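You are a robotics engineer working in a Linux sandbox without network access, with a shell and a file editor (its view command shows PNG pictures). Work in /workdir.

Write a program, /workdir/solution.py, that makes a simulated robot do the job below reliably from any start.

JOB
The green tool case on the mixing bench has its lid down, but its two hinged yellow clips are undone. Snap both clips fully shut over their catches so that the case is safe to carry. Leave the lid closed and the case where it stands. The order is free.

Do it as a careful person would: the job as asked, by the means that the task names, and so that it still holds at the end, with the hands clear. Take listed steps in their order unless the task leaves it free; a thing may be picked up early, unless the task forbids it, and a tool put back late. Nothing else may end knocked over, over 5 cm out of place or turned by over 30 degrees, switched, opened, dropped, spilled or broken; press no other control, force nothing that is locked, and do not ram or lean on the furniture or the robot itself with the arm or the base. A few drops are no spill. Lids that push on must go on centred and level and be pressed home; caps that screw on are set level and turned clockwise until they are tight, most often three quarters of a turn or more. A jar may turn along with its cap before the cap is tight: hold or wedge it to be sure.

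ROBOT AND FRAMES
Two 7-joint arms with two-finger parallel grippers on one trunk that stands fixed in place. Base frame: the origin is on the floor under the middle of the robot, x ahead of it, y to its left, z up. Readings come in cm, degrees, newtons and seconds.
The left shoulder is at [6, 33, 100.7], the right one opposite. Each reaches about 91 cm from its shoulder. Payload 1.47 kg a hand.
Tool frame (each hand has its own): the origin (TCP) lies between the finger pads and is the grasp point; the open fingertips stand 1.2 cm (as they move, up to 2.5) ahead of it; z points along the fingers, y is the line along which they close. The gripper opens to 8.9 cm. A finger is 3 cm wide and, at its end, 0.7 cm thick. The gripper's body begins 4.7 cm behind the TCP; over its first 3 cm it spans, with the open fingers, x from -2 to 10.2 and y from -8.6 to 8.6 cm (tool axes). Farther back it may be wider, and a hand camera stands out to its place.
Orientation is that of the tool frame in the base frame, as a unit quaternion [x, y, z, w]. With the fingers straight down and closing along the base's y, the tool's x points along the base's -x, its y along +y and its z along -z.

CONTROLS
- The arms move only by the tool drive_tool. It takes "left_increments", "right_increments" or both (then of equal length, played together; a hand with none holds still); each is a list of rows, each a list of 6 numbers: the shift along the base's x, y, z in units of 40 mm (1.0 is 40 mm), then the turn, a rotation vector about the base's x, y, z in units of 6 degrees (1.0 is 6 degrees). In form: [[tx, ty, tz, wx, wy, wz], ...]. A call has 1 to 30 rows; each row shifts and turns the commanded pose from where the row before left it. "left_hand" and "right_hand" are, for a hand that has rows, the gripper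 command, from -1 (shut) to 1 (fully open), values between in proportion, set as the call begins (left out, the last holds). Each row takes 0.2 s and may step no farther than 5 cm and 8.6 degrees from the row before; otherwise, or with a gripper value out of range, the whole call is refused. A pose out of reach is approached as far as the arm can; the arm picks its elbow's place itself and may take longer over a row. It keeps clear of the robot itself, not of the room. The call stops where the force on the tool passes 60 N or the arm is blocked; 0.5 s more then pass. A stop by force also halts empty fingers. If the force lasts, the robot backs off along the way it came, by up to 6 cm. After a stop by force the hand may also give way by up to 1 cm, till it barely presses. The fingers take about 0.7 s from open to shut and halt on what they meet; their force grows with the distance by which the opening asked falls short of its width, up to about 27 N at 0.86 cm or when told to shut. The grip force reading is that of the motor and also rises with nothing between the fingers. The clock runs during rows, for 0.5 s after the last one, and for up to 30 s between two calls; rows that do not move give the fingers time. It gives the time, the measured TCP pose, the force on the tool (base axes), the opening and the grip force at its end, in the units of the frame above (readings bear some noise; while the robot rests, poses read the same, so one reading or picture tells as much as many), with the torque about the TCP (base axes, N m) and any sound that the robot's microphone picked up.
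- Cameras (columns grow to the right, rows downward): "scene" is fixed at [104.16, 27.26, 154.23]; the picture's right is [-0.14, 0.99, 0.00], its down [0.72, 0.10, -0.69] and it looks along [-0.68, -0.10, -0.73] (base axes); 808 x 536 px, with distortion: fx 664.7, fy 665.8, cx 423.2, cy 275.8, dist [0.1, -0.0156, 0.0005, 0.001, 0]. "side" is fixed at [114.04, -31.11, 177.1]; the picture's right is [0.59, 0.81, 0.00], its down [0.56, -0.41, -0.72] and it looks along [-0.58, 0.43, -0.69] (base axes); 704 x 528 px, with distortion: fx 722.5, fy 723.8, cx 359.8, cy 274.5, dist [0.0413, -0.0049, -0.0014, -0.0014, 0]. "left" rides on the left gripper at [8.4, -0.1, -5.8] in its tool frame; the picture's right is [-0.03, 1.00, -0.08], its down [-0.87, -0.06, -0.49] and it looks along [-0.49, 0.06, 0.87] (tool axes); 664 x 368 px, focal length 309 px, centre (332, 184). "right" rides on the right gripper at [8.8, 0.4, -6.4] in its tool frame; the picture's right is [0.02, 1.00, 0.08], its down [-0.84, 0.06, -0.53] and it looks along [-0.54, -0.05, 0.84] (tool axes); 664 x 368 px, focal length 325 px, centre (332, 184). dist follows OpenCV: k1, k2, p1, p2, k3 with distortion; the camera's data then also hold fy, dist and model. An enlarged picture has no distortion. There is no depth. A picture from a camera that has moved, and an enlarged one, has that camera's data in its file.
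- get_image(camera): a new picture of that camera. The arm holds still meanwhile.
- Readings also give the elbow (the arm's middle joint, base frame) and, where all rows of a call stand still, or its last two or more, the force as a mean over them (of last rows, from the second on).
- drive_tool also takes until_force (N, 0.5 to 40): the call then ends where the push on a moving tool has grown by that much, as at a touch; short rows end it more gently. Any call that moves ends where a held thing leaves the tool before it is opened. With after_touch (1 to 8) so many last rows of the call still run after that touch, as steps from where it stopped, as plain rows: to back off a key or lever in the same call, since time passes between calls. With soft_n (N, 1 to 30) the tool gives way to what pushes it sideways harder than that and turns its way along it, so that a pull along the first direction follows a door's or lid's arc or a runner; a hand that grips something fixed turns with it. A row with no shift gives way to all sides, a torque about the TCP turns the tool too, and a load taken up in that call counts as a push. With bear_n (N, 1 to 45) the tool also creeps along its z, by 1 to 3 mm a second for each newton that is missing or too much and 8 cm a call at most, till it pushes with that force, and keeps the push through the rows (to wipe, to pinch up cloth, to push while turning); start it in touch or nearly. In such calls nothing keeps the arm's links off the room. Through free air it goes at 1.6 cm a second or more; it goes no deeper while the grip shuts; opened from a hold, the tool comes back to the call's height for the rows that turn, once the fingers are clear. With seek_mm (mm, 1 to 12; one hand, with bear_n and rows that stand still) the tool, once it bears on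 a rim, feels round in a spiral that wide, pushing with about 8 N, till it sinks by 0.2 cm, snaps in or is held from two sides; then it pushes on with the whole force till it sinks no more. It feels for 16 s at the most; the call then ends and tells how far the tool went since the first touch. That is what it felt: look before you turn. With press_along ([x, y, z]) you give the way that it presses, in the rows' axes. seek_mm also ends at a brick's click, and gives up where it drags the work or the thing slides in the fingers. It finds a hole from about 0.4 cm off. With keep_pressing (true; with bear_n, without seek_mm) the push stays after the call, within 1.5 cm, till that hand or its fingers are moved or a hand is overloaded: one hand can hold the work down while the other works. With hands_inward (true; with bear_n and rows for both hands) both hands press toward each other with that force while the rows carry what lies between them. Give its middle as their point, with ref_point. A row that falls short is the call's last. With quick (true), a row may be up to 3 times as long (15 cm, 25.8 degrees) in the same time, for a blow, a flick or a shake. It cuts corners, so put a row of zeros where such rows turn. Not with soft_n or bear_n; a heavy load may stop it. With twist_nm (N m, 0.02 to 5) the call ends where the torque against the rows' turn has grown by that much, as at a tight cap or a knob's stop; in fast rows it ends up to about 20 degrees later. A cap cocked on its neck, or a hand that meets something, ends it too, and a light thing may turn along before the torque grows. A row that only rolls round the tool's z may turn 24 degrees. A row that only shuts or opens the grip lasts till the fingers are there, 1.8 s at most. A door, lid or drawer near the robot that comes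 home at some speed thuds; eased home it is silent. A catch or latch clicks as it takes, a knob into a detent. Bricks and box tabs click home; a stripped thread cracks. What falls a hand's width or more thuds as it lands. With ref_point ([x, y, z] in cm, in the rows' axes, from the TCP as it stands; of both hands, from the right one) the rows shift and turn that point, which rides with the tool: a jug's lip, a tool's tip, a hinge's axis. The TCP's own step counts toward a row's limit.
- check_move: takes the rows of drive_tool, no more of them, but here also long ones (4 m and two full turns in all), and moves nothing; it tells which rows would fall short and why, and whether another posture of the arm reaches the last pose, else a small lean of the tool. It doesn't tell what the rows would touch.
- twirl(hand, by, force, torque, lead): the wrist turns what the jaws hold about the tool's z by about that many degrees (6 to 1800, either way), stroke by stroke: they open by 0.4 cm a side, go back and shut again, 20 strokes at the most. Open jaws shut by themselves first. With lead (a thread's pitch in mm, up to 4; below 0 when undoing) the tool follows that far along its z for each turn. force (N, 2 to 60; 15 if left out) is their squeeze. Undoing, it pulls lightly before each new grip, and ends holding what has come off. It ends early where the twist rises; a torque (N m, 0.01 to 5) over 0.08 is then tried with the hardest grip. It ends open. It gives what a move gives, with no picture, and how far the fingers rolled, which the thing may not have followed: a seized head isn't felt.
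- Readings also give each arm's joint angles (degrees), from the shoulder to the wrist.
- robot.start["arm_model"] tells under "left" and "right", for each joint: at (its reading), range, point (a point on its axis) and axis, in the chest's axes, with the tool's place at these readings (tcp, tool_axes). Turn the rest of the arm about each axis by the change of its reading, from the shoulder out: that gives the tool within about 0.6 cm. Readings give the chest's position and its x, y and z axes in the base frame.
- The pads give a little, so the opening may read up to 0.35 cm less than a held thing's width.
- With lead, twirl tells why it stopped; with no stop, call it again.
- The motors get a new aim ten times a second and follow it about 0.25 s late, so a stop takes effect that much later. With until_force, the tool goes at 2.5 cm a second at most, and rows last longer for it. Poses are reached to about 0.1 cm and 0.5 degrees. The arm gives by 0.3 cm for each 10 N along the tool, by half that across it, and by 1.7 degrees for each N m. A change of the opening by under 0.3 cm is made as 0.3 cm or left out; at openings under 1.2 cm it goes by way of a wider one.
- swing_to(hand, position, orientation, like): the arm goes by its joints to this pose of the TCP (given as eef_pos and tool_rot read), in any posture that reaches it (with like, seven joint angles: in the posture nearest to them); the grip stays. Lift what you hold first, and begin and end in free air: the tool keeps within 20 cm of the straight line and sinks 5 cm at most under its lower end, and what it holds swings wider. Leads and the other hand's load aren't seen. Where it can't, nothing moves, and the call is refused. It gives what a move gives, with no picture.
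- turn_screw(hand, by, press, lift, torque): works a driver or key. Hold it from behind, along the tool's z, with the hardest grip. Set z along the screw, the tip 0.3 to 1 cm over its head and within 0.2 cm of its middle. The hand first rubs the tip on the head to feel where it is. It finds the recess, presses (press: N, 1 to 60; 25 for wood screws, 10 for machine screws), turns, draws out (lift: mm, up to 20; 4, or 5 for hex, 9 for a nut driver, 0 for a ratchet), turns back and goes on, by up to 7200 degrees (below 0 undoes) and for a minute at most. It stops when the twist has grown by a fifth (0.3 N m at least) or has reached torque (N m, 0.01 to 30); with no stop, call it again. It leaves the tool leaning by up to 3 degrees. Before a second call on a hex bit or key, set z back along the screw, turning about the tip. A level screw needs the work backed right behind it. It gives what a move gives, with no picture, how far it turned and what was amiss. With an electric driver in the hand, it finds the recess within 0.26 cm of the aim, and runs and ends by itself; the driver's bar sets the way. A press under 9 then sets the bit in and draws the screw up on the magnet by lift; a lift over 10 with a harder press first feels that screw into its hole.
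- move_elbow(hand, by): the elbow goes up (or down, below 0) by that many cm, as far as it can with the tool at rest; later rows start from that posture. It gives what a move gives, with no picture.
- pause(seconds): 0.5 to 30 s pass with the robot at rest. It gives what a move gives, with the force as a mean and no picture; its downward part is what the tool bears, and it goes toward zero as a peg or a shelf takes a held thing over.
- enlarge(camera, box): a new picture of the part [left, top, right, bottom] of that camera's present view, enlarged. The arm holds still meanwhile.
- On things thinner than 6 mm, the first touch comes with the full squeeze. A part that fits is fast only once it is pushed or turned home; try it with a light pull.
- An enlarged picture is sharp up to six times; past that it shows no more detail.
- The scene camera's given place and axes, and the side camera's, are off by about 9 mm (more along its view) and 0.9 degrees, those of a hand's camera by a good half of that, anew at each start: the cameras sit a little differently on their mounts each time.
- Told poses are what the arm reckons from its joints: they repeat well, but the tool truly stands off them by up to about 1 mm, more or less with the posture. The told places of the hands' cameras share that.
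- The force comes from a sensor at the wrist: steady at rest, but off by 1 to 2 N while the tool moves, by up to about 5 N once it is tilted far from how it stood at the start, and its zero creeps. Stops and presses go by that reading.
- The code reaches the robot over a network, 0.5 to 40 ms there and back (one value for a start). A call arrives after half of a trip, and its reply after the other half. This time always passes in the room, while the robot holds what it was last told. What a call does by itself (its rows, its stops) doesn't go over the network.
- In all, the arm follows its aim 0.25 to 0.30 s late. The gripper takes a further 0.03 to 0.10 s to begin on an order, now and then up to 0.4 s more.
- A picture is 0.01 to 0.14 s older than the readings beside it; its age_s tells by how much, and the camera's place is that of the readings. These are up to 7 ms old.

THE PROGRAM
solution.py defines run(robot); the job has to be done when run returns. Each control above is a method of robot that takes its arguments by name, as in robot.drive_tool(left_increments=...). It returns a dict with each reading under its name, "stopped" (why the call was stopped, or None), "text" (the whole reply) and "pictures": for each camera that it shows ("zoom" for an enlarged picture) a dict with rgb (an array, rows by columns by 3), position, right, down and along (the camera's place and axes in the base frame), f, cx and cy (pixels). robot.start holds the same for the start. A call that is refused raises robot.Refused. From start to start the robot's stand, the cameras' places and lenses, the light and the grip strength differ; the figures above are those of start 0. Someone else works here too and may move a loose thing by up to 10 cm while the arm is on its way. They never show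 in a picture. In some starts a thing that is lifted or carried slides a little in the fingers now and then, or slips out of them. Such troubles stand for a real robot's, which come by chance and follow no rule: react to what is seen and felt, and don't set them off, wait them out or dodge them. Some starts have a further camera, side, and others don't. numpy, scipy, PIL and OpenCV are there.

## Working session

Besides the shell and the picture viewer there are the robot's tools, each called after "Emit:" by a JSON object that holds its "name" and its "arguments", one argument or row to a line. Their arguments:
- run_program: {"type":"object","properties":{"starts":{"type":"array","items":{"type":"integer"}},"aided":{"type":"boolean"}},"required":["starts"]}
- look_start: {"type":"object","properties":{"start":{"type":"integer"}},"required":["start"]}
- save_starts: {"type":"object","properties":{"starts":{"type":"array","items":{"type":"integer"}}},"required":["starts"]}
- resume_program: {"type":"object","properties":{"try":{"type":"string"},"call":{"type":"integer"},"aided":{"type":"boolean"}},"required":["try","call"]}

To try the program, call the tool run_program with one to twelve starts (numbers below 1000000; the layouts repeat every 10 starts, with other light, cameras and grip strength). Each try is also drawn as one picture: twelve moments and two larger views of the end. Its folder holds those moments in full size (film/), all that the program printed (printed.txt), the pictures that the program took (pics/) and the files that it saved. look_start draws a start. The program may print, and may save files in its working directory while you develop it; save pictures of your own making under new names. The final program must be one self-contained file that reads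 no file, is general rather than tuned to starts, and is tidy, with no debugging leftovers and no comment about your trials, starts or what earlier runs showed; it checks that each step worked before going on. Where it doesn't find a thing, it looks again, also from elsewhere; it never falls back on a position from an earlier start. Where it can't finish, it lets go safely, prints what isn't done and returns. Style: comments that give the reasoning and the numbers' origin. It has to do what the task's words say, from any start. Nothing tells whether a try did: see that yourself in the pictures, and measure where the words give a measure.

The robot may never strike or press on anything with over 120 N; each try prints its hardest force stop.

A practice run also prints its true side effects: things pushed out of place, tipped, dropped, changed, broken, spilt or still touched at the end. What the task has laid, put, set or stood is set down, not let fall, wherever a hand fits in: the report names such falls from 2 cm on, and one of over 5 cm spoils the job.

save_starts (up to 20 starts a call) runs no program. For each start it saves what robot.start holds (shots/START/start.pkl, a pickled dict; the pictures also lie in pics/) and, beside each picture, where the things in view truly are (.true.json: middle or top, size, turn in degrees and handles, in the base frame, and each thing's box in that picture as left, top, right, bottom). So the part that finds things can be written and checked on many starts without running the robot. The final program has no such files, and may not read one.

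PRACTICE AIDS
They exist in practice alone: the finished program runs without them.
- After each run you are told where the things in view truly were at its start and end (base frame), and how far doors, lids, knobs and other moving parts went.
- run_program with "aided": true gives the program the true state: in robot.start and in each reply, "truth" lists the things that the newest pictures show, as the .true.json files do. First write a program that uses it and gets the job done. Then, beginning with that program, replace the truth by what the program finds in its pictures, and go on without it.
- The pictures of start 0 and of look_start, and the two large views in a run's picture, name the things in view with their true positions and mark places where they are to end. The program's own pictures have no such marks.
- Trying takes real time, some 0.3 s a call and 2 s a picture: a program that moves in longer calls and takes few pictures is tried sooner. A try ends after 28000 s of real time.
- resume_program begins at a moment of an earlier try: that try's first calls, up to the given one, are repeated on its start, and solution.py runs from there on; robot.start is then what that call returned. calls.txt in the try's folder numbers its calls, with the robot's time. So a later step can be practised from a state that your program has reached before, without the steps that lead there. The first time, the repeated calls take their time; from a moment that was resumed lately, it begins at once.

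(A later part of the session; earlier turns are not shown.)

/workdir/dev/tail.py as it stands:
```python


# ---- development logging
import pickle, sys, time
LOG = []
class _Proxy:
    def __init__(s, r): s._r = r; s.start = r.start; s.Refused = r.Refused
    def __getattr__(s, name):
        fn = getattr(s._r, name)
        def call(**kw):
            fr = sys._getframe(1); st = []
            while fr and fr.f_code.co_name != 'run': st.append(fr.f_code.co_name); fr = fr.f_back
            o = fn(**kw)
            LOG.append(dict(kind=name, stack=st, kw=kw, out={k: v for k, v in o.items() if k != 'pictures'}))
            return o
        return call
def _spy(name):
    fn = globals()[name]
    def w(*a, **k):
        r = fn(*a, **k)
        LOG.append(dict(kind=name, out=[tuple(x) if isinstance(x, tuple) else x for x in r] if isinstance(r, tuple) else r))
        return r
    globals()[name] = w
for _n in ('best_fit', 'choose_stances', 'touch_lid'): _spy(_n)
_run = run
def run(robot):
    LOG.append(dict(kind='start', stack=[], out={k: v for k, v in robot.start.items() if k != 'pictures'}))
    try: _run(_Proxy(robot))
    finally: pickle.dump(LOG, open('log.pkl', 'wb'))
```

```bash
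cd /workdir/dev && cat build.sh && cat p1_head.py && cat p2_vision.py
```

```text
cd /workdir/dev; cat p1_head.py p2_vision.py p3_arms.py p4_job.py > sol.py; cp sol.py ../solution.py; [ "$1" = final ] || cat tail.py >> ../solution.py; python3 -c "import sol"
"""Snap both clips of the green tool case shut.

Each clip is hinged at its lower end and hangs out nearly level. Shut fingers reach
under it, raise it and press it over its catch. The case slides under a much smaller
push than a catch takes, so the other hand backs the lid's rear edge meanwhile. Where
only one arm reaches, one of its fingers pins the lid while the wrist twists the other
finger into the clip. A clip counts as shut once it has clicked and is seen upright.

Units: cm, degrees, newtons. The case's own frame has its origin in the plane of the
lid's top, above the middle between the clips' hinges; x points from the clips to the
rear, y along the hinges and z up.
"""
from collections import namedtuple
from contextlib import suppress
from itertools import product

import cv2
import numpy as np
from scipy.spatial.transform import Rotation

UP = np.array([0.0, 0.0, 1.0])
LEVEL = np.array([1.0, 1.0, 0.0])
HANDS = ("left", "right")
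CLIPS = ("left", "right")

# The case's nominal shape in its own frame. Its place, height and scale are found anew
# from the pictures and by touch.
FRONT, REAR, HALF_WIDTH, HEIGHT, ROUNDING = 0.6, 24.6, 17.0, 10.1, 1.1
LABEL_X, LABEL_HALF_DEPTH, LABEL_HALF_WIDTH = 12.6, 1.45, 7.7
CLIP_Y = {"left": 10.2, "right": -10.2}
HINGE_Z, CLIP_LENGTH, CLIP_HALF_WIDTH, CLIP_HALF_THICKNESS = -5.3, 3.8, 1.5, 0.2


def unit(v):
    return v / np.linalg.norm(v, axis=-1, keepdims=True)


# ------------------------------------------------------------------ seeing the case

class Case(namedtuple("Case", "x y top yaw scale left right")):
    """Where the case stands, and how far each clip leans out from upright."""

    @property
    def axes(self):
        return Rotation.from_euler("z", self.yaw, degrees=True)

    @property
    def inward(self):
        return self.axes.apply([1.0, 0.0, 0.0])

    def at(self, x, y, z):
        return np.array(self[:3]) + self.scale * self.axes.apply([x, y, z])

    def near_clip(self, clip, out, up):
        """The point so far out from and above the middle of that clip's hinge."""
        return self.at(-out, CLIP_Y[clip], HINGE_Z + up)


def edge_samples():
    """Points along the edges of the box, the label and the upright clips.

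    Each has its part, its place on the axis of the edge's rounding, the way out across
    the edge, the way along it and the rounding's radius.
    """
    x, y, z = np.eye(3)
    samples = []
    half_depth, thin = (REAR - FRONT) / 2, CLIP_HALF_THICKNESS
    middle, label = (FRONT + half_depth) * x - ROUNDING * z, LABEL_X * x
    for s in (1, -1):
        samples += [("box", middle + s * (half_depth - ROUNDING) * x + t * y, s * x, y, ROUNDING)
                    for t in (-15, -13, -7.5, -5.5, -3.5, 3.5, 5.5, 7.5, 13, 15)]  # between the fittings
        samples += [("box", middle + s * (HALF_WIDTH - ROUNDING) * y + t * x, s * y, x, ROUNDING)
                    for t in np.linspace(-10, 10, 7)]
        samples += [("label", label + s * LABEL_HALF_DEPTH * x + t * y, s * x, y, 0)
                    for t in (-7, -5.5, 5.5, 7)]  # beside the lettering
        samples += [("label", label + s * LABEL_HALF_WIDTH * y + t * x, s * y, x, 0)
                    for t in (-0.6, 0.6)]
    for clip in CLIPS:
        hinge = CLIP_Y[clip] * y + HINGE_Z * z
        samples += [(clip, hinge + s * (CLIP_HALF_WIDTH - thin) * y + t * z, s * y, z, thin)
                    for s in (1, -1) for t in (1.0, 2.0, 3.0)]
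        samples += [(clip, hinge + (CLIP_LENGTH - thin) * z + t * y, z, y, thin)
                    for t in (-0.9, -0.3, 0.3, 0.9)]
    return [np.array(column) for column in zip(*samples)]


PART, EDGE_POINT, EDGE_OUT, EDGE_ALONG, EDGE_RADIUS = edge_samples()
CHANNEL = np.select([PART == "box", PART == "label"], [0, 1], 2)
# How far to either side of an edge one can probe and still be on and just off the part.
WIDEST_PROBE = np.where(PART == "box", 4.0, 1.4)


def placed_edges(fits):
    """The edge samples in the base frame, for many guesses (rows like a Case) at once."""
    lean = np.radians(fits[:, 5:6] * (PART == "left") + fits[:, 6:7] * (PART == "right"))
    yaw = np.radians(fits[:, 3:4])
    cos_lean, sin_lean, cos_yaw, sin_yaw = np.cos(lean), np.sin(lean), np.cos(yaw), np.sin(yaw)

    def turned(v):
        x = v[:, 0] * cos_lean - v[:, 2] * sin_lean
        z = v[:, 0] * sin_lean + v[:, 2] * cos_lean
        return np.stack([x * cos_yaw - v[:, 1] * sin_yaw, x * sin_yaw + v[:, 1] * cos_yaw, z], -1)

    local = turned(EDGE_POINT - HINGE_Z * UP) + HINGE_Z * UP
    return fits[:, None, :3] + fits[:, None, 4:5] * local, turned(EDGE_OUT), turned(EDGE_ALONG)


class View:
    """A picture, prepared for judging guesses at the case."""

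    def __init__(self, picture):
        self.eye = np.array(picture["position"])
        self.axes = np.array([picture[k] for k in ("right", "down", "along")])
        self.focal = np.array([picture["f"], picture.get("fy", picture["f"])])
        self.centre = np.array([picture["cx"], picture["cy"]]) - 0.5
        self.k1, self.k2 = picture.get("dist", (0, 0))[:2]  # the other terms move under a pixel
        # Steps in log colour depend on neither exposure nor colour cast; the offset keeps
        # the grain of dark pixels down. Channels: greener, brighter, yellower, each in units
        # of about half the step that box, label and clip show against what is around them.
        rgb = cv2.GaussianBlur(np.asarray(picture["rgb"], np.float32), (0, 0), 0.8)
        r, g, b = np.log(rgb + 10).transpose(2, 0, 1)
        self.colour = np.stack([(g - r) / 0.12, r / 0.4, ((r + g) / 2 - b) / 0.35], -1)

    def sample(self, points):
        """Each edge sample's own channel at these points; NaN outside the picture."""
        q = (points - self.eye) @ self.axes.T
        xy = q[..., :2] / np.maximum(q[..., 2:], 1e-3)
        r2 = np.minimum((xy ** 2).sum(-1, keepdims=True), 3)
        pixel = np.rint(self.centre + self.focal * xy * (1 + self.k1 * r2 + self.k2 * r2 ** 2))
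        inside = np.clip(pixel, 0, np.array(self.colour.shape[1::-1]) - 1).astype(int)
        seen = (pixel == inside).all(-1) & (q[..., 2] > 3)
        return np.where(seen, self.colour[inside[..., 1], inside[..., 0], CHANNEL], np.nan)

    def support(self, edges, probe):
        """For each sample, near 1 where the expected colour step lies within the probe's reach."""
        points, out, along = edges
        # A rounded edge shows where the line of sight grazes it.
        graze = unit(np.cross(along, points - self.eye))
        points = points + graze * (EDGE_RADIUS * np.sign((graze * out).sum(-1)))[..., None]
        reach = out * np.minimum(probe, WIDEST_PROBE)[:, None]
        return np.tanh(np.nan_to_num(self.sample(points - reach) - self.sample(points + reach)))


def score(views, fits, probe):
    """About how many edge samples the pictures bear out, for each guess."""
    totals = []
    for batch in np.array_split(fits, 1 + len(fits) // 2000):
        edges = placed_edges(batch)
        totals.append(sum(view.support(edges, probe).sum(1) for view in views))
    return np.concatenate(totals)


def best_fit(views, guesses, top_known):
    """Improve guesses by random steps, keeping fewer of them while the probe narrows.

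    A picture can't tell a larger case from a nearer one, so the height is free until
    the lid has been touched, and the scale from then on.
    """
    rng = np.random.default_rng(0)
    spread = np.array([0.5, 0.5, 0 if top_known else 0.5, 2.0, 0.015 if top_known else 0, 0, 0])
    fits = guesses
    for probe, keep, trials, rounds in ((3.0, 240, 5, 3), (1.6, 120, 10, 5), (0.8, 20, 30, 6),
                                        (0.4, 4, 80, 6), (0.2, 1, 150, 10)):
        fits = fits[np.argsort(-score(views, fits, probe))[:keep]]
        for _ in range(rounds):
            shape = (len(fits), trials)
            steps = rng.normal(size=(*shape, 7)) * spread * probe * rng.random((*shape, 1))
            # Mostly small changes of the clips' lean, now and then a leap.
            steps[..., 5:] = rng.normal(size=(*shape, 2)) * 60 * rng.random((*shape, 2)) ** 6
            steps[:, 0] = 0
            tried = fits[:, None] + steps
            tried[..., 4:] = np.clip(tried[..., 4:], [0.9, -2, -2], [1.1, 100, 100])
            scores = score(views, tried.reshape(-1, 7), probe).reshape(shape)
            fits = tried[np.arange(len(fits)), scores.argmax(1)]
    return Case(*fits[0])


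def guesses_anywhere(count=40000):
    """Any place within the arms' reach, any heading, on a bench of any working height."""
    low, high = [5, -95, 88, -180, 1, 60, 60], [100, 95, 104, 180, 1, 90, 90]
    return np.random.default_rng(1).uniform(low, high, (count, 7))


def guesses_near(case, count=8000):
    """Around the last sighting, out to beyond the 10 cm by which someone may move a thing."""
    rng = np.random.default_rng(2)
    steps = rng.uniform(-1, 1, (count, 7)) * [16, 16, 0, 35, 0, 0, 0]
    return np.array(case) + steps * np.sqrt(np.linspace(0, 1, count))[:, None]


def evidence(view, case, *parts, probe=0.5):
    return view.support(placed_edges(np.array([case])), probe)[0, np.isin(PART, parts)].sum()
```

```bash
cd /workdir/dev && cat p3_arms.py
```

```text
# ------------------------------------------------------------------ moving the arms

MOST_LAG = 3.4  # an arm stops as blocked once it lags 3.7 cm behind its aim


class Trouble(Exception):
    """A step didn't work out."""


class Pose(namedtuple("Pose", "position rotation")):
    @classmethod
    def putting(cls, tool_point, place, rotation):
        return cls(place - rotation.apply(tool_point), rotation)

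    def point(self, tool_point):
        return self.position + self.rotation.apply(tool_point)

    def shifted(self, shift):
        return Pose(self.position + shift, self.rotation)

    def way_to(self, other):
        turn = other.rotation * self.rotation.inv()
        return np.r_[other.position - self.position, turn.as_rotvec(degrees=True)]


def pointing(heading, dip):
    """Fingers along that heading and so far below level, with the camera on the upper side."""
    return Rotation.from_euler("ZYZ", [heading, 90 + dip, 180], degrees=True)


def flange(pose):
    """The middle of the arm's last joint, 24.7 cm behind the TCP by the arm model."""
    return pose.point([0, 0, -24.7])


def increments(ways):
    """Rows in cm and degrees for each hand, in drive_tool's units of 4 cm and 6 degrees."""
    return {f"{hand}_increments": (np.array(rows) / [4, 4, 4, 6, 6, 6]).tolist()
            for hand, rows in ways.items()}


class Arms:
    """The robot with its newest readings. A leg is a dict of the pose each hand is to reach."""

    def __init__(self, robot):
        self.robot = robot
        self.reading = dict(robot.start)
        self.clicks = 0
        chest, axes = np.array(robot.start["chest position"]), np.array(robot.start["chest axes"])
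        self.shoulder = {hand: chest + robot.start["arm_model"][hand]["point"][1] @ axes
                         for hand in HANDS}
        self.away = []  # the hands that have left their rest, in that order
        self.way_out = []  # the legs that lead them back into free air

    def pose(self, hand):
        return Pose(np.array(self.reading[f"{hand}_eef_pos"]),
                    Rotation.from_quat(self.reading[f"{hand}_tool_rot"]))

    def force(self, hand):
        return np.array(self.reading[f"{hand}_wrist_force"])

    def look(self, *cameras):
        return [View(self.robot.get_image(camera=name)["pictures"][name]) for name in cameras]

    def drive(self, ways, **options):
        """Play the rows; tells whether something stopped them."""
        reply = self.robot.drive_tool(**increments(ways), **options)
        self.reading.update(reply)
        self.clicks += "click" in str(reply.get("heard"))
        return bool(reply["stopped"])

    def stand_still(self, **options):
        self.drive({hand: np.zeros((5, 6)) for hand in HANDS}, **options)

    def can_reach(self, *legs):
        ways = {}
        for hand in legs[0]:
            poses = [self.pose(hand)]
            for leg in legs:
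                poses.append(leg.get(hand, poses[-1]))
            ways[hand] = [a.way_to(b) for a, b in zip(poses, poses[1:])]
        return "every row is in reach" in self.robot.check_move(**increments(ways))["text"]

    def confirm(self, leg):
        for hand, pose in leg.items():
            miss = self.pose(hand).way_to(pose)
            if np.linalg.norm(miss[:3]) > 0.8 or np.linalg.norm(miss[3:]) > 4:
                raise Trouble(f"the {hand} hand fell short")

    def travel(self, leg, step, **options):
        """Go straight to the leg's poses; tells whether something stopped the hands."""
        ways = {hand: self.pose(hand).way_to(pose) for hand, pose in leg.items()}
        count = 1 + int(max(max(np.linalg.norm(way[:3]) / step, np.linalg.norm(way[3:]) / 5)
                            for way in ways.values()))
        for done in range(0, count, 30):
            rows = {hand: [way / count] * min(30, count - done) for hand, way in ways.items()}
            if self.drive(rows, **options):
                return True
        self.confirm(leg)
        return False

    def move(self, *legs, step=2.0):
        for leg in legs:
            if self.travel(leg, step):
                raise Trouble("a hand met something on its way")

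    def feel(self, hand, pose, step=0.25):
        """Creep toward the pose; tells whether the hand touched something.

        A moving hand's force reading is noisy, so only two stops at one place are a touch.
        """
        last_stop = np.inf
        while self.travel({hand: pose}, step, until_force=3):
            if np.linalg.norm(self.pose(hand).position - last_stop) < 0.3:
                return True
            last_stop = self.pose(hand).position
        return False

    def heading(self, hand, place):
        x, y, _ = place - self.shoulder[hand]
        return np.degrees(np.arctan2(y, x))

    def swing(self, hand, pose, like):
        try:
            self.reading.update(self.robot.swing_to(
                hand=hand, position=pose.position.tolist(),
                orientation=pose.rotation.as_quat().tolist(), like=[float(angle) for angle in like]))
        except self.robot.Refused:
            raise Trouble(f"the {hand} arm finds no way") from None
        self.confirm({hand: pose})

    def fold(self, hand, heading=0, upper_arm=(0, 5, 0)):
        """Rest with the forearm sloping down and the hand level.

        That keeps the whole arm 15 cm over the bench, and under what may hang above the robot.
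        """
        place = self.shoulder[hand] + pointing(heading, -10).apply([0, 0, 61])
        self.swing(hand, Pose(place, pointing(heading, 10)), [*upper_arm, 135, 0, -40, 0])

    def get_ready(self):
        """Shut the fingers, and lower each forearm where it stands before turning it ahead."""
        self.stand_still(left_hand=-1, right_hand=-1)
        for hand in HANDS:
            with suppress(Trouble):
                self.fold(hand, self.heading(hand, self.pose(hand).position),
                          self.reading[f"{hand}_joint angles"][:3])
            self.fold(hand)

    def reach_out(self, leg, headroom):
        """From rest to above the leg's poses, elbows up and roll joints centred."""
        above = {hand: pose.shifted(headroom * UP) for hand, pose in leg.items()}
        for hand, pose in above.items():
            sense = self.robot.start["arm_model"][hand]["axis"][0][2]
            self.away += [hand] * (hand not in self.away)
            self.swing(hand, pose, [sense * self.heading(hand, flange(pose)), 15, 0, 90, 0, 45, 0])
        self.way_out = [above]

    def withdraw(self):
        while self.way_out:
            with suppress(Trouble):  # each leg leads further out, so the next is still worth going
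                self.move(self.way_out.pop())
        while self.away:
            self.fold(self.away.pop())


class Press:
    """Hands that bear on the case, each with one point of its fingers, steered by their forces.

    Make it while they are free and turned as they will be, since that is their sensors' zero.
    Its arrays have a row for each hand.
    """

    def __init__(self, arms, spots):
        self.arms, self.spots = arms, spots
        arms.stand_still()
        self.zero = np.array([arms.force(hand) for hand in spots])
        self.lag = np.zeros_like(self.zero)  # the arms are springs: how far each aims past its place
        self.twisted = 0.0

    def contacts(self):
        return np.array([self.arms.pose(hand).point(spot) for hand, spot in self.spots.items()])

    def pushes(self):
        return self.zero - [self.arms.force(hand) for hand in self.spots]

    def nudge(self, shifts, twist=0.0, rows=1):
        """Shift the points and twist about them; two still rows then give steady forces."""
        before, ways = self.contacts(), {}
        for hand, shift, contact in zip(self.spots, shifts, before):
            swing = np.cross(np.radians(twist) * UP, self.arms.pose(hand).position - contact)
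            ways[hand] = [np.r_[shift + swing, twist * UP] / rows] * rows + [np.zeros(6)] * 2
        if self.arms.drive(ways):
            self.lag[:], self.twisted = 0, 0  # a stop takes the load off
            raise Trouble("an arm gave out")
        self.lag += shifts - (self.contacts() - before)
        self.twisted += twist

    def close_in(self, ways, most):
        """Step each hand along its way until it touches; tells whether all of them do."""
        for _ in range(round(most / 0.15)):
            free = (self.pushes() * ways).sum(1, keepdims=True) < 2
            if not free.any():
                return True
            self.nudge(0.15 * ways * free)
        return False

    def steer(self, wanted, drift=0.0, twist=0.0):
        """One step toward the wanted pushes and against the drift. An arm takes 10 to 50 N a cm."""
        lag = self.lag + np.clip(0.025 * (wanted - self.pushes()) - 0.4 * drift, -0.3, 0.3)
        lag /= np.maximum(1, np.linalg.norm(lag, axis=1, keepdims=True) / MOST_LAG)
        self.nudge(lag - self.lag, twist)

    def ease_off(self):
        self.nudge(-self.lag, -self.twisted / 2, rows=8)
```

```bash
cd /workdir/dev && cat p4_job.py; cat tail.py
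```

```text
# ------------------------------------------------------------------ finding the case

# Points of the shut fingers in the tool's frame: they are 3 cm wide, 1.4 cm thick together,
# and end 2.43 cm ahead of the TCP.
UPPER_TIP, LOWER_TIP = np.array([1.5, 0, 2.43]), np.array([-1.5, 0, 2.43])
FINGER_THICKNESS = 0.7
# Where to look in turn if the first pictures don't lead to the case.
SEARCH_PLACES = ([60, 0, 96], [50, -45, 96], [50, 45, 96], [20, -75, 96], [20, 75, 96])


def convincing(views, case):
    """Whether the pictures show a clip and a good stretch of the lid where they should be."""
    return (sum(evidence(view, case, "box", "label") for view in views) > 7
            and sum(evidence(view, case, *CLIPS) for view in views) > 6)


def look_down_on(arms, place):
    """Bring the nearer hand's camera over the place; gives that hand and its picture."""
    hand = min(HANDS, key=lambda h: np.linalg.norm(place - arms.shoulder[h]))
    # Steeper when near, which keeps the wrist off the shoulder.
    steepness = np.interp(np.linalg.norm(place - arms.shoulder[hand]), [27, 70], [90, 45])
    rotation = pointing(arms.heading(hand, place), steepness)
    # This tool point is 36 cm from the camera, amid the part of its picture that the fingers leave free.
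    arms.withdraw()
    arms.reach_out({hand: Pose.putting([-5, 0, 27], place, rotation)}, headroom=0)
    return hand, arms.look(hand)


def touch_lid(arms, hand, case):
    """The height of the lid's top. A close picture gives it to within some 2 cm."""
    onto = Pose.putting(LOWER_TIP, case.at(6, 0, 0), arms.pose(hand).rotation)
    arms.move({hand: onto.shifted(5 * UP)})
    if not arms.feel(hand, onto.shifted(-4 * UP)):
        raise Trouble("the lid isn't where it was seen")
    return arms.pose(hand).point(LOWER_TIP)[2]


def find_case(arms):
    views = [View(picture) for picture in arms.robot.start["pictures"].values()]
    for place in (None, *SEARCH_PLACES):
        try:
            if place:
                views = look_down_on(arms, place)[1] + arms.look("scene")
            case = best_fit(views, guesses_anywhere(), top_known=False)
            hand, close = look_down_on(arms, case.at(6, 0, 0))
            case = best_fit(close, np.vstack([guesses_near(case), guesses_anywhere()]), top_known=False)
            if convincing(close, case):
                case = case._replace(top=touch_lid(arms, hand, case))
                arms.withdraw()
                return best_fit(close, guesses_near(case), top_known=True)
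        except Trouble as trouble:
            print(f"Looking again: {trouble}.")
            arms.withdraw()
    raise Trouble("the case is nowhere to be seen")


# ------------------------------------------------------------------ choosing how to stand

# How a hand comes at its spot on the case: y along the case, the fingers' yaw from the case's
# inward direction, and their slope below level as seen along the hinges.
Stance = namedtuple("Stance", "hand y yaw slope")

# The way of the upper fingertip edge, out from and above the hinge: in under the open clip, up
# past its middle, and in near its top, where it has the most leverage.
PRESS_HEIGHT = 3.5
LIFT_PATH = ((6.2, 1.5), (5.8, -1.4), (2.9, -1.4), (2.5, 0.8), (2.1, 3.0), (1.8, PRESS_HEIGHT))
# The fingers' underside lies on the lid's rear edge 1.5 cm from their end.
HOOK = LOWER_TIP - [0, 0, 1.5]


def dip(stance):
    return np.degrees(np.arctan(np.tan(np.radians(stance.slope)) * np.cos(np.radians(stance.yaw))))


def leading_side(stance):
    """From the middle of the shut fingers to the side that their yaw turns toward the rear."""
    return np.array([0, FINGER_THICKNESS * np.clip(stance.yaw / 30, -1, 1), 0])


def lifting_pose(case, stance, out, up):
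    return Pose.putting(UPPER_TIP + leading_side(stance), case.at(-out, stance.y, HINGE_Z + up),
                        pointing(case.yaw + stance.yaw, dip(stance)))


def hooking_pose(case, stance, gap):
    return Pose.putting(HOOK - leading_side(stance), case.at(REAR + gap, stance.y, 0),
                        pointing(case.yaw + stance.yaw, dip(stance)))


def hovering(pose):
    """Drawn back from that pose so far that its camera sees where the fingers will go."""
    return Pose(pose.point([4, 0, -12]), pose.rotation)


def strain(arms, hand, pose):
    """0 for an easy pose, rising as the arm has to stretch out or to fold up.

    By the arm model the wrist lies 7.6 cm beside the flange and at most 64.9 cm from the shoulder.
    """
    reach = flange(pose) - arms.shoulder[hand]
    x, y, z = pose.rotation.apply(reach, inverse=True)
    stretch = np.hypot(np.hypot(x, y) - 7.6, z)
    if stretch > 64:
        return np.inf
    return (max(0, stretch - 54) / 3) ** 2 + (max(0, 32 - np.hypot(*reach[:2])) / 4) ** 2


def lifting_stances(arms, case, clip):
    """Cost and stance, best first. Under 30 degrees of dip the hand would near the bench."""
    stances = [Stance(hand, CLIP_Y[clip], yaw, slope)
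               for hand, yaw, slope in product(HANDS, range(-45, 46, 15), (35, 42, 50, 58))]
    return sorted((strain(arms, s.hand, lifting_pose(case, s, 0, PRESS_HEIGHT))
                   + strain(arms, s.hand, hovering(lifting_pose(case, s, 2, 1)))
                   + (s.yaw / 30) ** 2 + ((s.slope - 50) / 15) ** 2, s)
                  for s in stances if dip(s) >= 30)


def hooking_stances(arms, case, clip):
    """Cost and stance, best first. Under 35 degrees of dip the hand would near the lid."""
    stances = [Stance(*values) for values in
               product(HANDS, range(-14, 15, 4), range(-60, 61, 20), (45, 54, 62, 70, 78))]
    return sorted((strain(arms, s.hand, hooking_pose(case, s, 1)) + ((s.y - CLIP_Y[clip]) / 5) ** 2
                   + (s.yaw / 40) ** 2 + ((s.slope - 62) / 12) ** 2, s)
                  for s in stances if dip(s) >= 35 and abs(s.y - CLIP_Y[clip]) < 13)


def crowding(arms, poses):
    """0 while the arms, seen from above, keep well apart."""
    along = np.linspace(0, 1, 8)[:, None]
    first, second = (LEVEL * (arms.shoulder[hand] * (1 - along) + flange(pose) * along)
                     for hand, pose in poses.items())
    return (max(0, 26 - np.linalg.norm(first[:, None] - second, axis=-1).min()) / 4) ** 2


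def squeeze_ways(contacts):
    """How the hands push for each newton between them: toward each other, the holder also down."""
    line = unit(LEVEL * (contacts[1] - contacts[0]))
    return np.array([line, -line - 0.3 * UP])


def sag(arms, case, poses):
    """0 if both arms can give 42 N to the clip; an arm stops once it lags 3.7 cm behind its aim."""
    lags = []
    for (hand, pose), way in zip(poses.items(), squeeze_ways([p.position for p in poses.values()])):
        push, reach = 42 * way / abs(way @ case.inward), pose.position - arms.shoulder[hand]
        fingers = pose.rotation.apply(UP)
        # Measured give in cm a newton: of the shoulder by the reach squared, and of the wrist.
        lags.append(1e-5 * np.cross(np.cross(reach, push), reach)
                    + 0.05 * push - 0.04 * (push @ fingers) * fingers)
    return (max(0, np.linalg.norm(lags, axis=1).max() - 3) / 0.25) ** 2


def hover_leg(case, pusher, holder):
    return {holder.hand: hovering(hooking_pose(case, holder, 1)),
            pusher.hand: hovering(lifting_pose(case, pusher, 2, 1))}


def choose_stances(arms, case, clip, barred):
    """The best pusher and holder that the arms can take up together."""
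    lifts, hooks = lifting_stances(arms, case, clip), hooking_stances(arms, case, clip)
    pairs = []
    for hand in HANDS:
        for (lift_cost, pusher), (hook_cost, holder) in product(
                [(cost, s) for cost, s in lifts if s.hand == hand][:6],
                [(cost, s) for cost, s in hooks if s.hand != hand and s.y not in barred][:30]):
            leg = {pusher.hand: lifting_pose(case, pusher, 0, PRESS_HEIGHT),
                   holder.hand: hooking_pose(case, holder, 1)}
            pairs.append((lift_cost + hook_cost + crowding(arms, leg) + sag(arms, case, leg), pusher, holder, leg))
    pairs = [pair[1:] for pair in sorted(pairs) if np.isfinite(pair[0])]
    if not pairs:
        raise Trouble("it is out of reach")
    arms.reach_out(hover_leg(case, *pairs[0][:2]), headroom=6)
    for pusher, holder, leg in pairs[:40]:
        hover = hover_leg(case, pusher, holder)
        under = {pusher.hand: lifting_pose(case, pusher, *LIFT_PATH[2])}
        if arms.can_reach(hover, {**leg, **under}, leg):
            arms.move(hover)
            arms.way_out.append(hover)
            return pusher, holder
    raise Trouble("it is out of reach")


# ------------------------------------------------------------------ shutting a clip

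def look_again(arms, case, hands):
    views = arms.look(*hands)
    seen = best_fit(views, guesses_near(case), top_known=True)
    if not convincing(views, seen):
        raise Trouble("the case isn't where it was")
    return seen


def hook_rear_edge(arms, case, holder):
    """Let the fingers down behind the lid and draw them against it; false if there is no room."""
    for gap in (1.1, 2.0, 0.4):  # the cameras place the edge to within 1 cm
        behind = hooking_pose(case, holder, gap)
        arms.move({holder.hand: behind.shifted(4 * UP)})
        if not arms.feel(holder.hand, behind):
            return True
    return False


def raise_clip(arms, case, pusher):
    """Swing the clip up until it rests against its catch."""
    first, *others = (lifting_pose(case, pusher, *spot) for spot in LIFT_PATH)
    arms.move({pusher.hand: first})
    for pose in others:
        if arms.feel(pusher.hand, pose, step=0.4):  # the clip itself swings under 1 N
            raise Trouble("the fingers met something under it")


def squeeze(press, clicked):
    """Press the clip and the rear edge toward each other, a little harder with each step."""
    start = press.contacts()
    ways = squeeze_ways(start)
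    for _ in range(45):
        moved = press.contacts() - start
        closed = (moved * ways * LEVEL).sum() / 2
        drift = moved - closed * ways * LEVEL
        if closed > 1 or np.linalg.norm(drift, axis=1).max() > 1.5:
            raise Trouble("a hand slipped")
        load, home = press.pushes()[0] @ ways[0], clicked()
        press.steer(min(load + 5, 50) * ways, drift)
        if home and load > 6:
            return
    raise Trouble("it doesn't click")


def shut_with_both_hands(arms, case, clip, barred, clicked):
    pusher, holder = choose_stances(arms, case, clip, barred)
    case = look_again(arms, case, HANDS)
    press = Press(arms, {pusher.hand: UPPER_TIP + leading_side(pusher),
                         holder.hand: HOOK - leading_side(holder)})
    if not hook_rear_edge(arms, case, holder):
        barred.add(holder.y)
        raise Trouble("something stands close behind the case")
    raise_clip(arms, case, pusher)
    try:
        if not press.close_in(np.outer([1, -1], case.inward), most=2.7):
            raise Trouble("the fingers don't meet the case")
        squeeze(press, clicked)
    finally:
        press.ease_off()
        arms.move({pusher.hand: arms.pose(pusher.hand).shifted(-2.5 * case.inward),
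                   holder.hand: arms.pose(holder.hand).shifted(4 * UP + 0.5 * case.inward)}, step=1)
    arms.move(hover_leg(case, pusher, holder))
    return look_again(arms, case, HANDS)


STRADDLE_WIDTH = 5.4


def pin(side):
    return np.array([1.5, -side * STRADDLE_WIDTH / 2, 2.2])


def straddling_pose(case, clip, side):
    rotation = pointing(case.yaw - 28 * side, 90) * Rotation.from_euler("XY", [21 * side, -12], degrees=True)
    return Pose.putting(pin(side), case.at(1.35, CLIP_Y[clip] + 4.6 * side, 0), rotation)


def pin_and_twist(press, case, side, clicked):
    start = press.contacts()
    for step in range(40):
        if np.linalg.norm(press.contacts() - start) > 1:
            raise Trouble("the finger on the lid slipped")
        home = clicked()
        press.steer(min(4 * step + 4, 48) * (0.15 * case.inward - UP), twist=side * (step >= 14))
        if home:
            return
    raise Trouble("it doesn't click")


def shut_with_one_hand(arms, case, clip, clicked):
    cost, pusher, side = min(
        (cost + strain(arms, stance.hand, straddling_pose(case, clip, side).shifted(3 * UP))
         + 2 * (side * CLIP_Y[clip] > 0), stance, side)
        for (cost, stance), side in product(lifting_stances(arms, case, clip), (1, -1)))
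    if not np.isfinite(cost):
        raise Trouble("it is out of reach")
    hand = pusher.hand
    hover = {hand: hovering(lifting_pose(case, pusher, 2, 1))}
    arms.reach_out(hover, headroom=6)
    arms.move(hover)
    arms.way_out.append(hover)
    case = look_again(arms, case, [hand])
    press = Press(arms, {hand: UPPER_TIP + leading_side(pusher)})
    raise_clip(arms, case, pusher)
    press.close_in(case.inward, most=2.1)
    shift = (press.contacts()[0] - case.at(-0.6, 0, 0)) @ case.inward * case.inward
    felt = case._replace(x=case.x + shift[0], y=case.y + shift[1])
    arms.move(hover)
    astride = straddling_pose(felt, clip, side)
    arms.move({hand: astride.shifted(6 * UP)})
    arms.stand_still(**{f"{hand}_hand": 2 * STRADDLE_WIDTH / 8.9 - 1})
    press = Press(arms, {hand: pin(side)})
    try:
        if not arms.feel(hand, astride.shifted(-0.7 * UP)) or press.contacts()[0, 2] > case.top + 0.35:
            raise Trouble("the finger doesn't come down on the lid")
        pin_and_twist(press, case, side, clicked)
    finally:
        press.ease_off()
        arms.move({hand: arms.pose(hand).shifted(6 * UP - case.inward)}, step=1)
        arms.stand_still(**{f"{hand}_hand": -1})
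    arms.move(hover)
    return look_again(arms, case, [hand])


def run(robot):
    arms = Arms(robot)
    arms.get_ready()
    case = find_case(arms)
    barred = set()
    for clip in CLIPS:
        clicks = arms.clicks
        for attempt in range(ATTEMPTS):
            try:
                if ONE:
                    case = shut_with_one_hand(arms, case, clip, lambda: arms.clicks > clicks)
                else:
                    case = shut_with_both_hands(arms, case, clip, barred, lambda: arms.clicks > clicks)
                if getattr(case, clip) > 20:
                    raise Trouble("it doesn't stand upright")
                break
            except Trouble as trouble:
                print(f"The {clip} clip: {trouble}.")
            finally:
                arms.withdraw()
ONE=True;ATTEMPTS=1


# ---- development logging
import pickle, sys, time
LOG = []
class _Proxy:
    def __init__(s, r): s._r = r; s.start = r.start; s.Refused = r.Refused
    def __getattr__(s, name):
        fn = getattr(s._r, name)
        def call(**kw):
            fr = sys._getframe(1); st = []
            while fr and fr.f_code.co_name != 'run': st.append(fr.f_code.co_name); fr = fr.f_back
            o = fn(**kw)
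            LOG.append(dict(kind=name, stack=st, kw=kw, out={k: v for k, v in o.items() if k != 'pictures'}))
            return o
        return call
def _spy(name):
    fn = globals()[name]
    def w(*a, **k):
        r = fn(*a, **k)
        LOG.append(dict(kind=name, out=[tuple(x) if isinstance(x, tuple) else x for x in r] if isinstance(r, tuple) else r))
        return r
    globals()[name] = w
for _n in ('best_fit', 'choose_stances', 'touch_lid'): _spy(_n)
_run = run
def run(robot):
    LOG.append(dict(kind='start', stack=[], out={k: v for k, v in robot.start.items() if k != 'pictures'}))
    try: _run(_Proxy(robot))
    finally: pickle.dump(LOG, open('log.pkl', 'wb'))
```

```bash
cd /workdir; ls; ls dev; ls runs 2>/dev/null | tail -30; cat dev/kin.py dev/rep.py dev/odd.py dev/jl.py dev/one.py dev/util.py dev/ed.py
```

```text
dev
pics
runs
shots
solution.py
start0
base.py
build.sh
ed.py
jl.py
kin.py
m_left0.png
m_left1.png
m_right0.png
m_right1.png
m_scene0.png
m_scene1.png
m_side0.png
m_side1.png
odd.py
one.py
ov.png
ov.py
p1_head.py
p2_vision.py
p3_arms.py
p4_job.py
rect.png
rect.py
rep.py
show.py
sol.py
summ.py
tail.py
tplan.py
tvis.py
up.png
util.py
vis.py
004_start8
005_start4
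005_start8
006_start4
006_start8
007_start18
007_start24
007_start28
007_start34
007_start38
007_start44
007_start48
007_start54
008_start4
010_start0
010_start4
010_start9
011_start0
012_start0
012_start1
012_start3
012_start4
012_start5
012_start7
013_start3
013_start5
014_start2
015_start2
015_start4
015_start8
import numpy as np,pickle,glob
from scipy.spatial.transform import Rotation as R
def fk(m,q):
    P=np.array(m['point'])+[0,0,100.7];A=np.array(m['axis']);t=np.array(m['tcp'])+[0,0,100.7];X=np.array(m['tool_axes'])
    for i in range(7):
        r=R.from_rotvec(A[i]*np.radians(q[i]-m['at'][i])); c=P[i].copy()
        P[i+1:]=r.apply(P[i+1:]-c)+c if i<6 else P[7:]; 
        if i<6: A[i+1:]=r.apply(A[i+1:])
        t=r.apply(t-c)+c; X=r.apply(X)
    return P,A,t,X
def data(dirs):
    D=[]
    for d in dirs:
        L=pickle.load(open(d+'/log.pkl','rb')); M=L[0]['out']['arm_model']; prev=None; on=False
        for e in L:
            if e['kind']!='drive_tool': continue
            r=e['out']
            if 'squeeze' in e['stack'] and len(e['kw'].get('left_increments',[]))==3 and not r['stopped']:
                if not on: aim={h:np.array(prev[h+'_eef_pos']) for h in M}; on=True
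                for h in M:
                    aim[h]=aim[h]+np.sum(e['kw'][h+'_increments'],0)[:3]*4
                    P,A,t,X=fk(M[h],r[h+'_joint angles']); F=-np.array(r[h+'_wrist_force']); mo=-100*np.array(r[h+'_moment'])
                    J=np.cross(A,t-P); tau=J@F+A@mo
                    D.append((J.T*tau,aim[h]-r[h+'_eef_pos'],F,t-P[1],X[2],tau))
            else: on=False
            prev=r
    return D
if __name__=='__main__':
    import sys
    from scipy.optimize import nnls
    np.set_printoptions(suppress=True,precision=2,linewidth=200)
    D=data(sys.argv[1:]); D=[d for d in D if np.linalg.norm(d[2])>8]
    A=np.vstack([np.c_[d[0],d[2]] for d in D]); b=np.concatenate([d[1] for d in D])
    c,res=nnls(A,b); print('K Nm/rad',1/np.maximum(c[:7],1e-9)/100,c[7],res/np.sqrt(len(b)))
    A=np.vstack([np.c_[np.cross(np.cross(d[3],d[2]),d[3]),np.cross(np.cross(d[4],d[2]),d[4]),d[2]] for d in D])
    c,res=nnls(A,b); print(c*[1e6,1,1]*1000,res/np.sqrt(len(b)))
    for d,p in list(zip(D,(A@c).reshape(-1,3)))[::7]: print(d[2],d[1],p,d[5]/100)
import sys,pickle,re
from util import *
f=lambda v,k=1:' '.join('%.*f'%(k,x) for x in np.ravel(v))
def load(d):
    s=int(re.search(r'start(\d+)',d).group(1)); return s,pickle.load(open(d+'/log.pkl','rb'))
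def frame(T):
    pl=np.array(T["tiler's case left latch"]['pivot']);pr=np.array(T["tiler's case right latch"]['pivot'])
    u=(pl-pr)/np.linalg.norm(pr-pl); n=np.cross(u,UP); return (pl+pr)/2+5.3*UP,np.array([n,u,UP])
if __name__=='__main__':
  want=sys.argv[1].split(',')
  for d in sys.argv[2:]:
    s,L=load(d); o,n,u=truth(s); O,M=o+5.3*UP,np.array([n,-u,UP]); T={}
    for e in L:
        if isinstance(e['out'],dict):
            for t in e['out'].get('truth') or []:
                if 'latch' in t['name']: O[2]=t['pivot'][2]+5.3
    print('==',d); k=0
    for e in L:
        r=e['out']
        if 'kw' in e: k+=1
        if isinstance(r,dict):
            for t in r.get('truth') or []: T[t['name']]=t
        ang=[T.get(f"tiler's case {c} latch",{}).get('now') for c in('left','right')]
        if e['kind']=='best_fit' and 'fit' in want:
            try: O2,M2=frame(T)
            except KeyError: O2,M2=O,M
            print(k,'fit',f(M2@(np.array(r[:3])-O2),2),'yaw %.1f sc %.3f ang %.0f %.0f'%((r[3]-np.degrees(np.arctan2(M2[0,1],M2[0,0]))+180)%360-180,r[4],r[5],r[6]),ang)
        elif e['kind']=='choose_stances' and 'plan' in want: print(k,'plan',r)
        elif e['kind']=='check_move' and 'check' in want: print(k,r['text'][:200])
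        elif 'kw' in e and 'clock' in r and (set(want)&set(e['stack']) or 'all' in want or ('stop' in want and (r.get('stopped') or r.get('heard')))) and e['kind']!='get_image':
            from scipy.spatial.transform import Rotation as R
            print(k,[x for x in e['stack'] if x not in('drive','travel','w')][:2][-1][:8],*[h[0].upper()+' F '+f(M@r[h+'_wrist_force'],0)+' @ '+f(M@(r[h+'_eef_pos']+R.from_quat(r[h+'_tool_rot']).apply([1.5,0,2.43])-O)) for h in('left','right') if h+'_eef_pos' in r],'|',*ang,r.get('heard',''),(r.get('stopped') or '')[28:62])
import sys,pickle,numpy as np
for d in sys.argv[1:]:
    L=pickle.load(open(d+'/log.pkl','rb')); k=0; print('==',d)
    for e in L:
        if 'kw' not in e: continue
        k+=1; r=e['out']
        odd=[x for x in r if 'reach' in x and 'every row' not in x or 'short' in x]
        odd+=[x for x in r if "leant" in x]
        if e["kind"] in ("drive_tool","swing_to") and (odd or (r['stopped'] and 'changed by' not in r['stopped'])):
            print(k,e['stack'][2:4],[(x,r[x]) for x in odd],r['stopped'],*[(np.round(r[h+'_joint angles']).astype(int).tolist(),np.round(r[h+'_eef_pos']).astype(int).tolist()) for h in('left','right')])
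import sys,pickle,numpy as np
for d in sys.argv[1:]:
    L=pickle.load(open(d+'/log.pkl','rb')); k=0; print('==',d)
    for e in L:
        if 'kw' not in e: continue
        k+=1; r=e['out']; st=[x for x in e['stack'] if x not in('drive','travel','move','w')]
        if e['kind'] in('drive_tool','swing_to','move_elbow') and st and st[0] in('get_ready','withdraw','look_down_on','shut_clip','swing','take_up'):
            print(k,st[0],*[(np.round(r[h+'_joint angles']).astype(int).tolist(),int(r[h+'_elbow'][2])) for h in('left','right')])
from rep import *
from scipy.spatial.transform import Rotation as R
def tipz(w): return np.sqrt(5.5**2-(w/2-.9)**2)-3.0
ev=int(sys.argv[1])
for d in sys.argv[2:]:
    s,L=load(d); T={}; i=0; print('==',d); o,n,u=truth(s); prev=None
    for j,e in enumerate(L):
        r=e['out']
        if not isinstance(r,dict): continue
        for t in r.get('truth') or []: T[t['name']]=t
        if 'pin_and_twist' not in e['stack']: i=0; continue
        h='left' if 'left_increments' in e['kw'] else 'right'
        O,M=frame(T); q=R.from_quat(r[h+'_tool_rot']); w=r[h+'_width']; P=sorted([r[h+'_eef_pos']+q.apply([1.5,k*w/2,tipz(w)]) for k in(1,-1)],key=lambda p:p[2])
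        if i==0: O0,M0=O,M
        F=np.array(r[h+'_wrist_force']); mo=np.array(r[h+'_moment'])*100-np.cross(P[1]-r[h+'_eef_pos'],F)
        clip='left' if (M@(P[0]-O))[1]>0 else 'right'
        if i%ev==0 or r.get('heard') or 'pin_and_twist' not in L[j+1].get('stack',[]):
            print(i,h[0],'F',f(M@F,0),'Mz %.0f'%mo[2],'A',f(M@(P[0]-O),2),'B',f(M@(P[1]-O),2),'w',w,r[h+'_gripper_force'],'|',T[f"tiler's case {clip} latch"]['now'],f((M@(O-O0))[:2]),'%.1f'%np.degrees(np.cross(M0[0],M[0])[2]),r.get('heard',''),(r['stopped'] or '')[20:60])
        i+=1
import pickle,json,glob,numpy as np,cv2
from PIL import Image
UP=np.array([0,0,1.])
def truth(s):
    T={}
    for k in (s%10,s%10+10):
        for f in glob.glob(f'/workdir/shots/{k}/pics/*.true.json'):
            for t in json.load(open(f))['things']: T[t['name']]=t
    pl=np.array(T["tiler's case left latch"]['pivot']);pr=np.array(T["tiler's case right latch"]['pivot'])
    u=(pr-pl)/np.linalg.norm(pr-pl); n=np.cross(UP,u)
    return (pl+pr)/2,n,u
def start(s): return pickle.load(open(f'/workdir/shots/{s}/start.pkl','rb'))
def loadpic(p):
    d=json.load(open(p[:-4]+'.json')); d={k:(np.array(v) if isinstance(v,list) else v) for k,v in d.items()}; d['rgb']=np.array(Image.open(p).convert('RGB')); return d
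def proj(c,P):
    q=(P-c['position'])@np.array([c['right'],c['down'],c['along']]).T
    x,y=q[...,0]/q[...,2],q[...,1]/q[...,2]
    k1,k2,p1,p2,k3=c.get('dist',np.zeros(5)); r=x*x+y*y; g=1+k1*r+k2*r*r
    return np.stack([c['cx']+c['f']*(x*g+2*p1*x*y+p2*(r+2*x*x)),c['cy']+c.get('fy',c['f'])*(y*g+p1*(r+2*y*y)+2*p2*x*y)],-1)
def sub(fn,a,b):
    s=open(fn).read(); assert a in s,a; open(fn,'w').write(s.replace(a,b))
def cut(fn,a,b,new):
    s=open(fn).read(); i=s.index(a); j=s.index(b,i) if b else len(s); open(fn,'w').write(s[:i]+new+s[j:])
```

Emit:
{"name": "look_start", "arguments": {
  "start": 2
}}

```text
clock: 0.0
left_eef_pos: [31.83, -3.66, 113.63]
left_tool_rot: [0.001, 1.0, 0.0, 0.0]
left_wrist_force: [0.0, 0.0, 0.0]
left_moment: [0.0, 0.0, 0.0]
left_width: 8.87
left_gripper_force: 0.2
left_joint angles: [44.0, -4.4, 10.2, 93.9, 0.8, 90.4, -125.9]
left_elbow: [7.5, 30.3, 130.3]
right_eef_pos: [36.29, -47.69, 113.14]
right_tool_rot: [0.001, 1.0, -0.001, 0.0]
right_wrist_force: [0.0, 0.0, 0.0]
right_moment: [0.0, 0.0, 0.0]
right_width: 8.87
right_gripper_force: 0.0
right_joint angles: [-63.0, -29.8, 25.9, 114.2, 12.5, 92.9, 140.6]
right_elbow: [3.29, -22.59, 128.5]
chest position: [0.01, 0.01, 100.69]
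chest axes: [[1.0, -0.0005, 0.0], [0.0005, 1.0, 0.0], [0.0, 0.0, 1.0]]
pictures: runs/016_start2/pics/000_scene.png, runs/016_start2/pics/000_right.png, runs/016_start2/pics/000_left.png, runs/016_start2/pics/000_side.png
```

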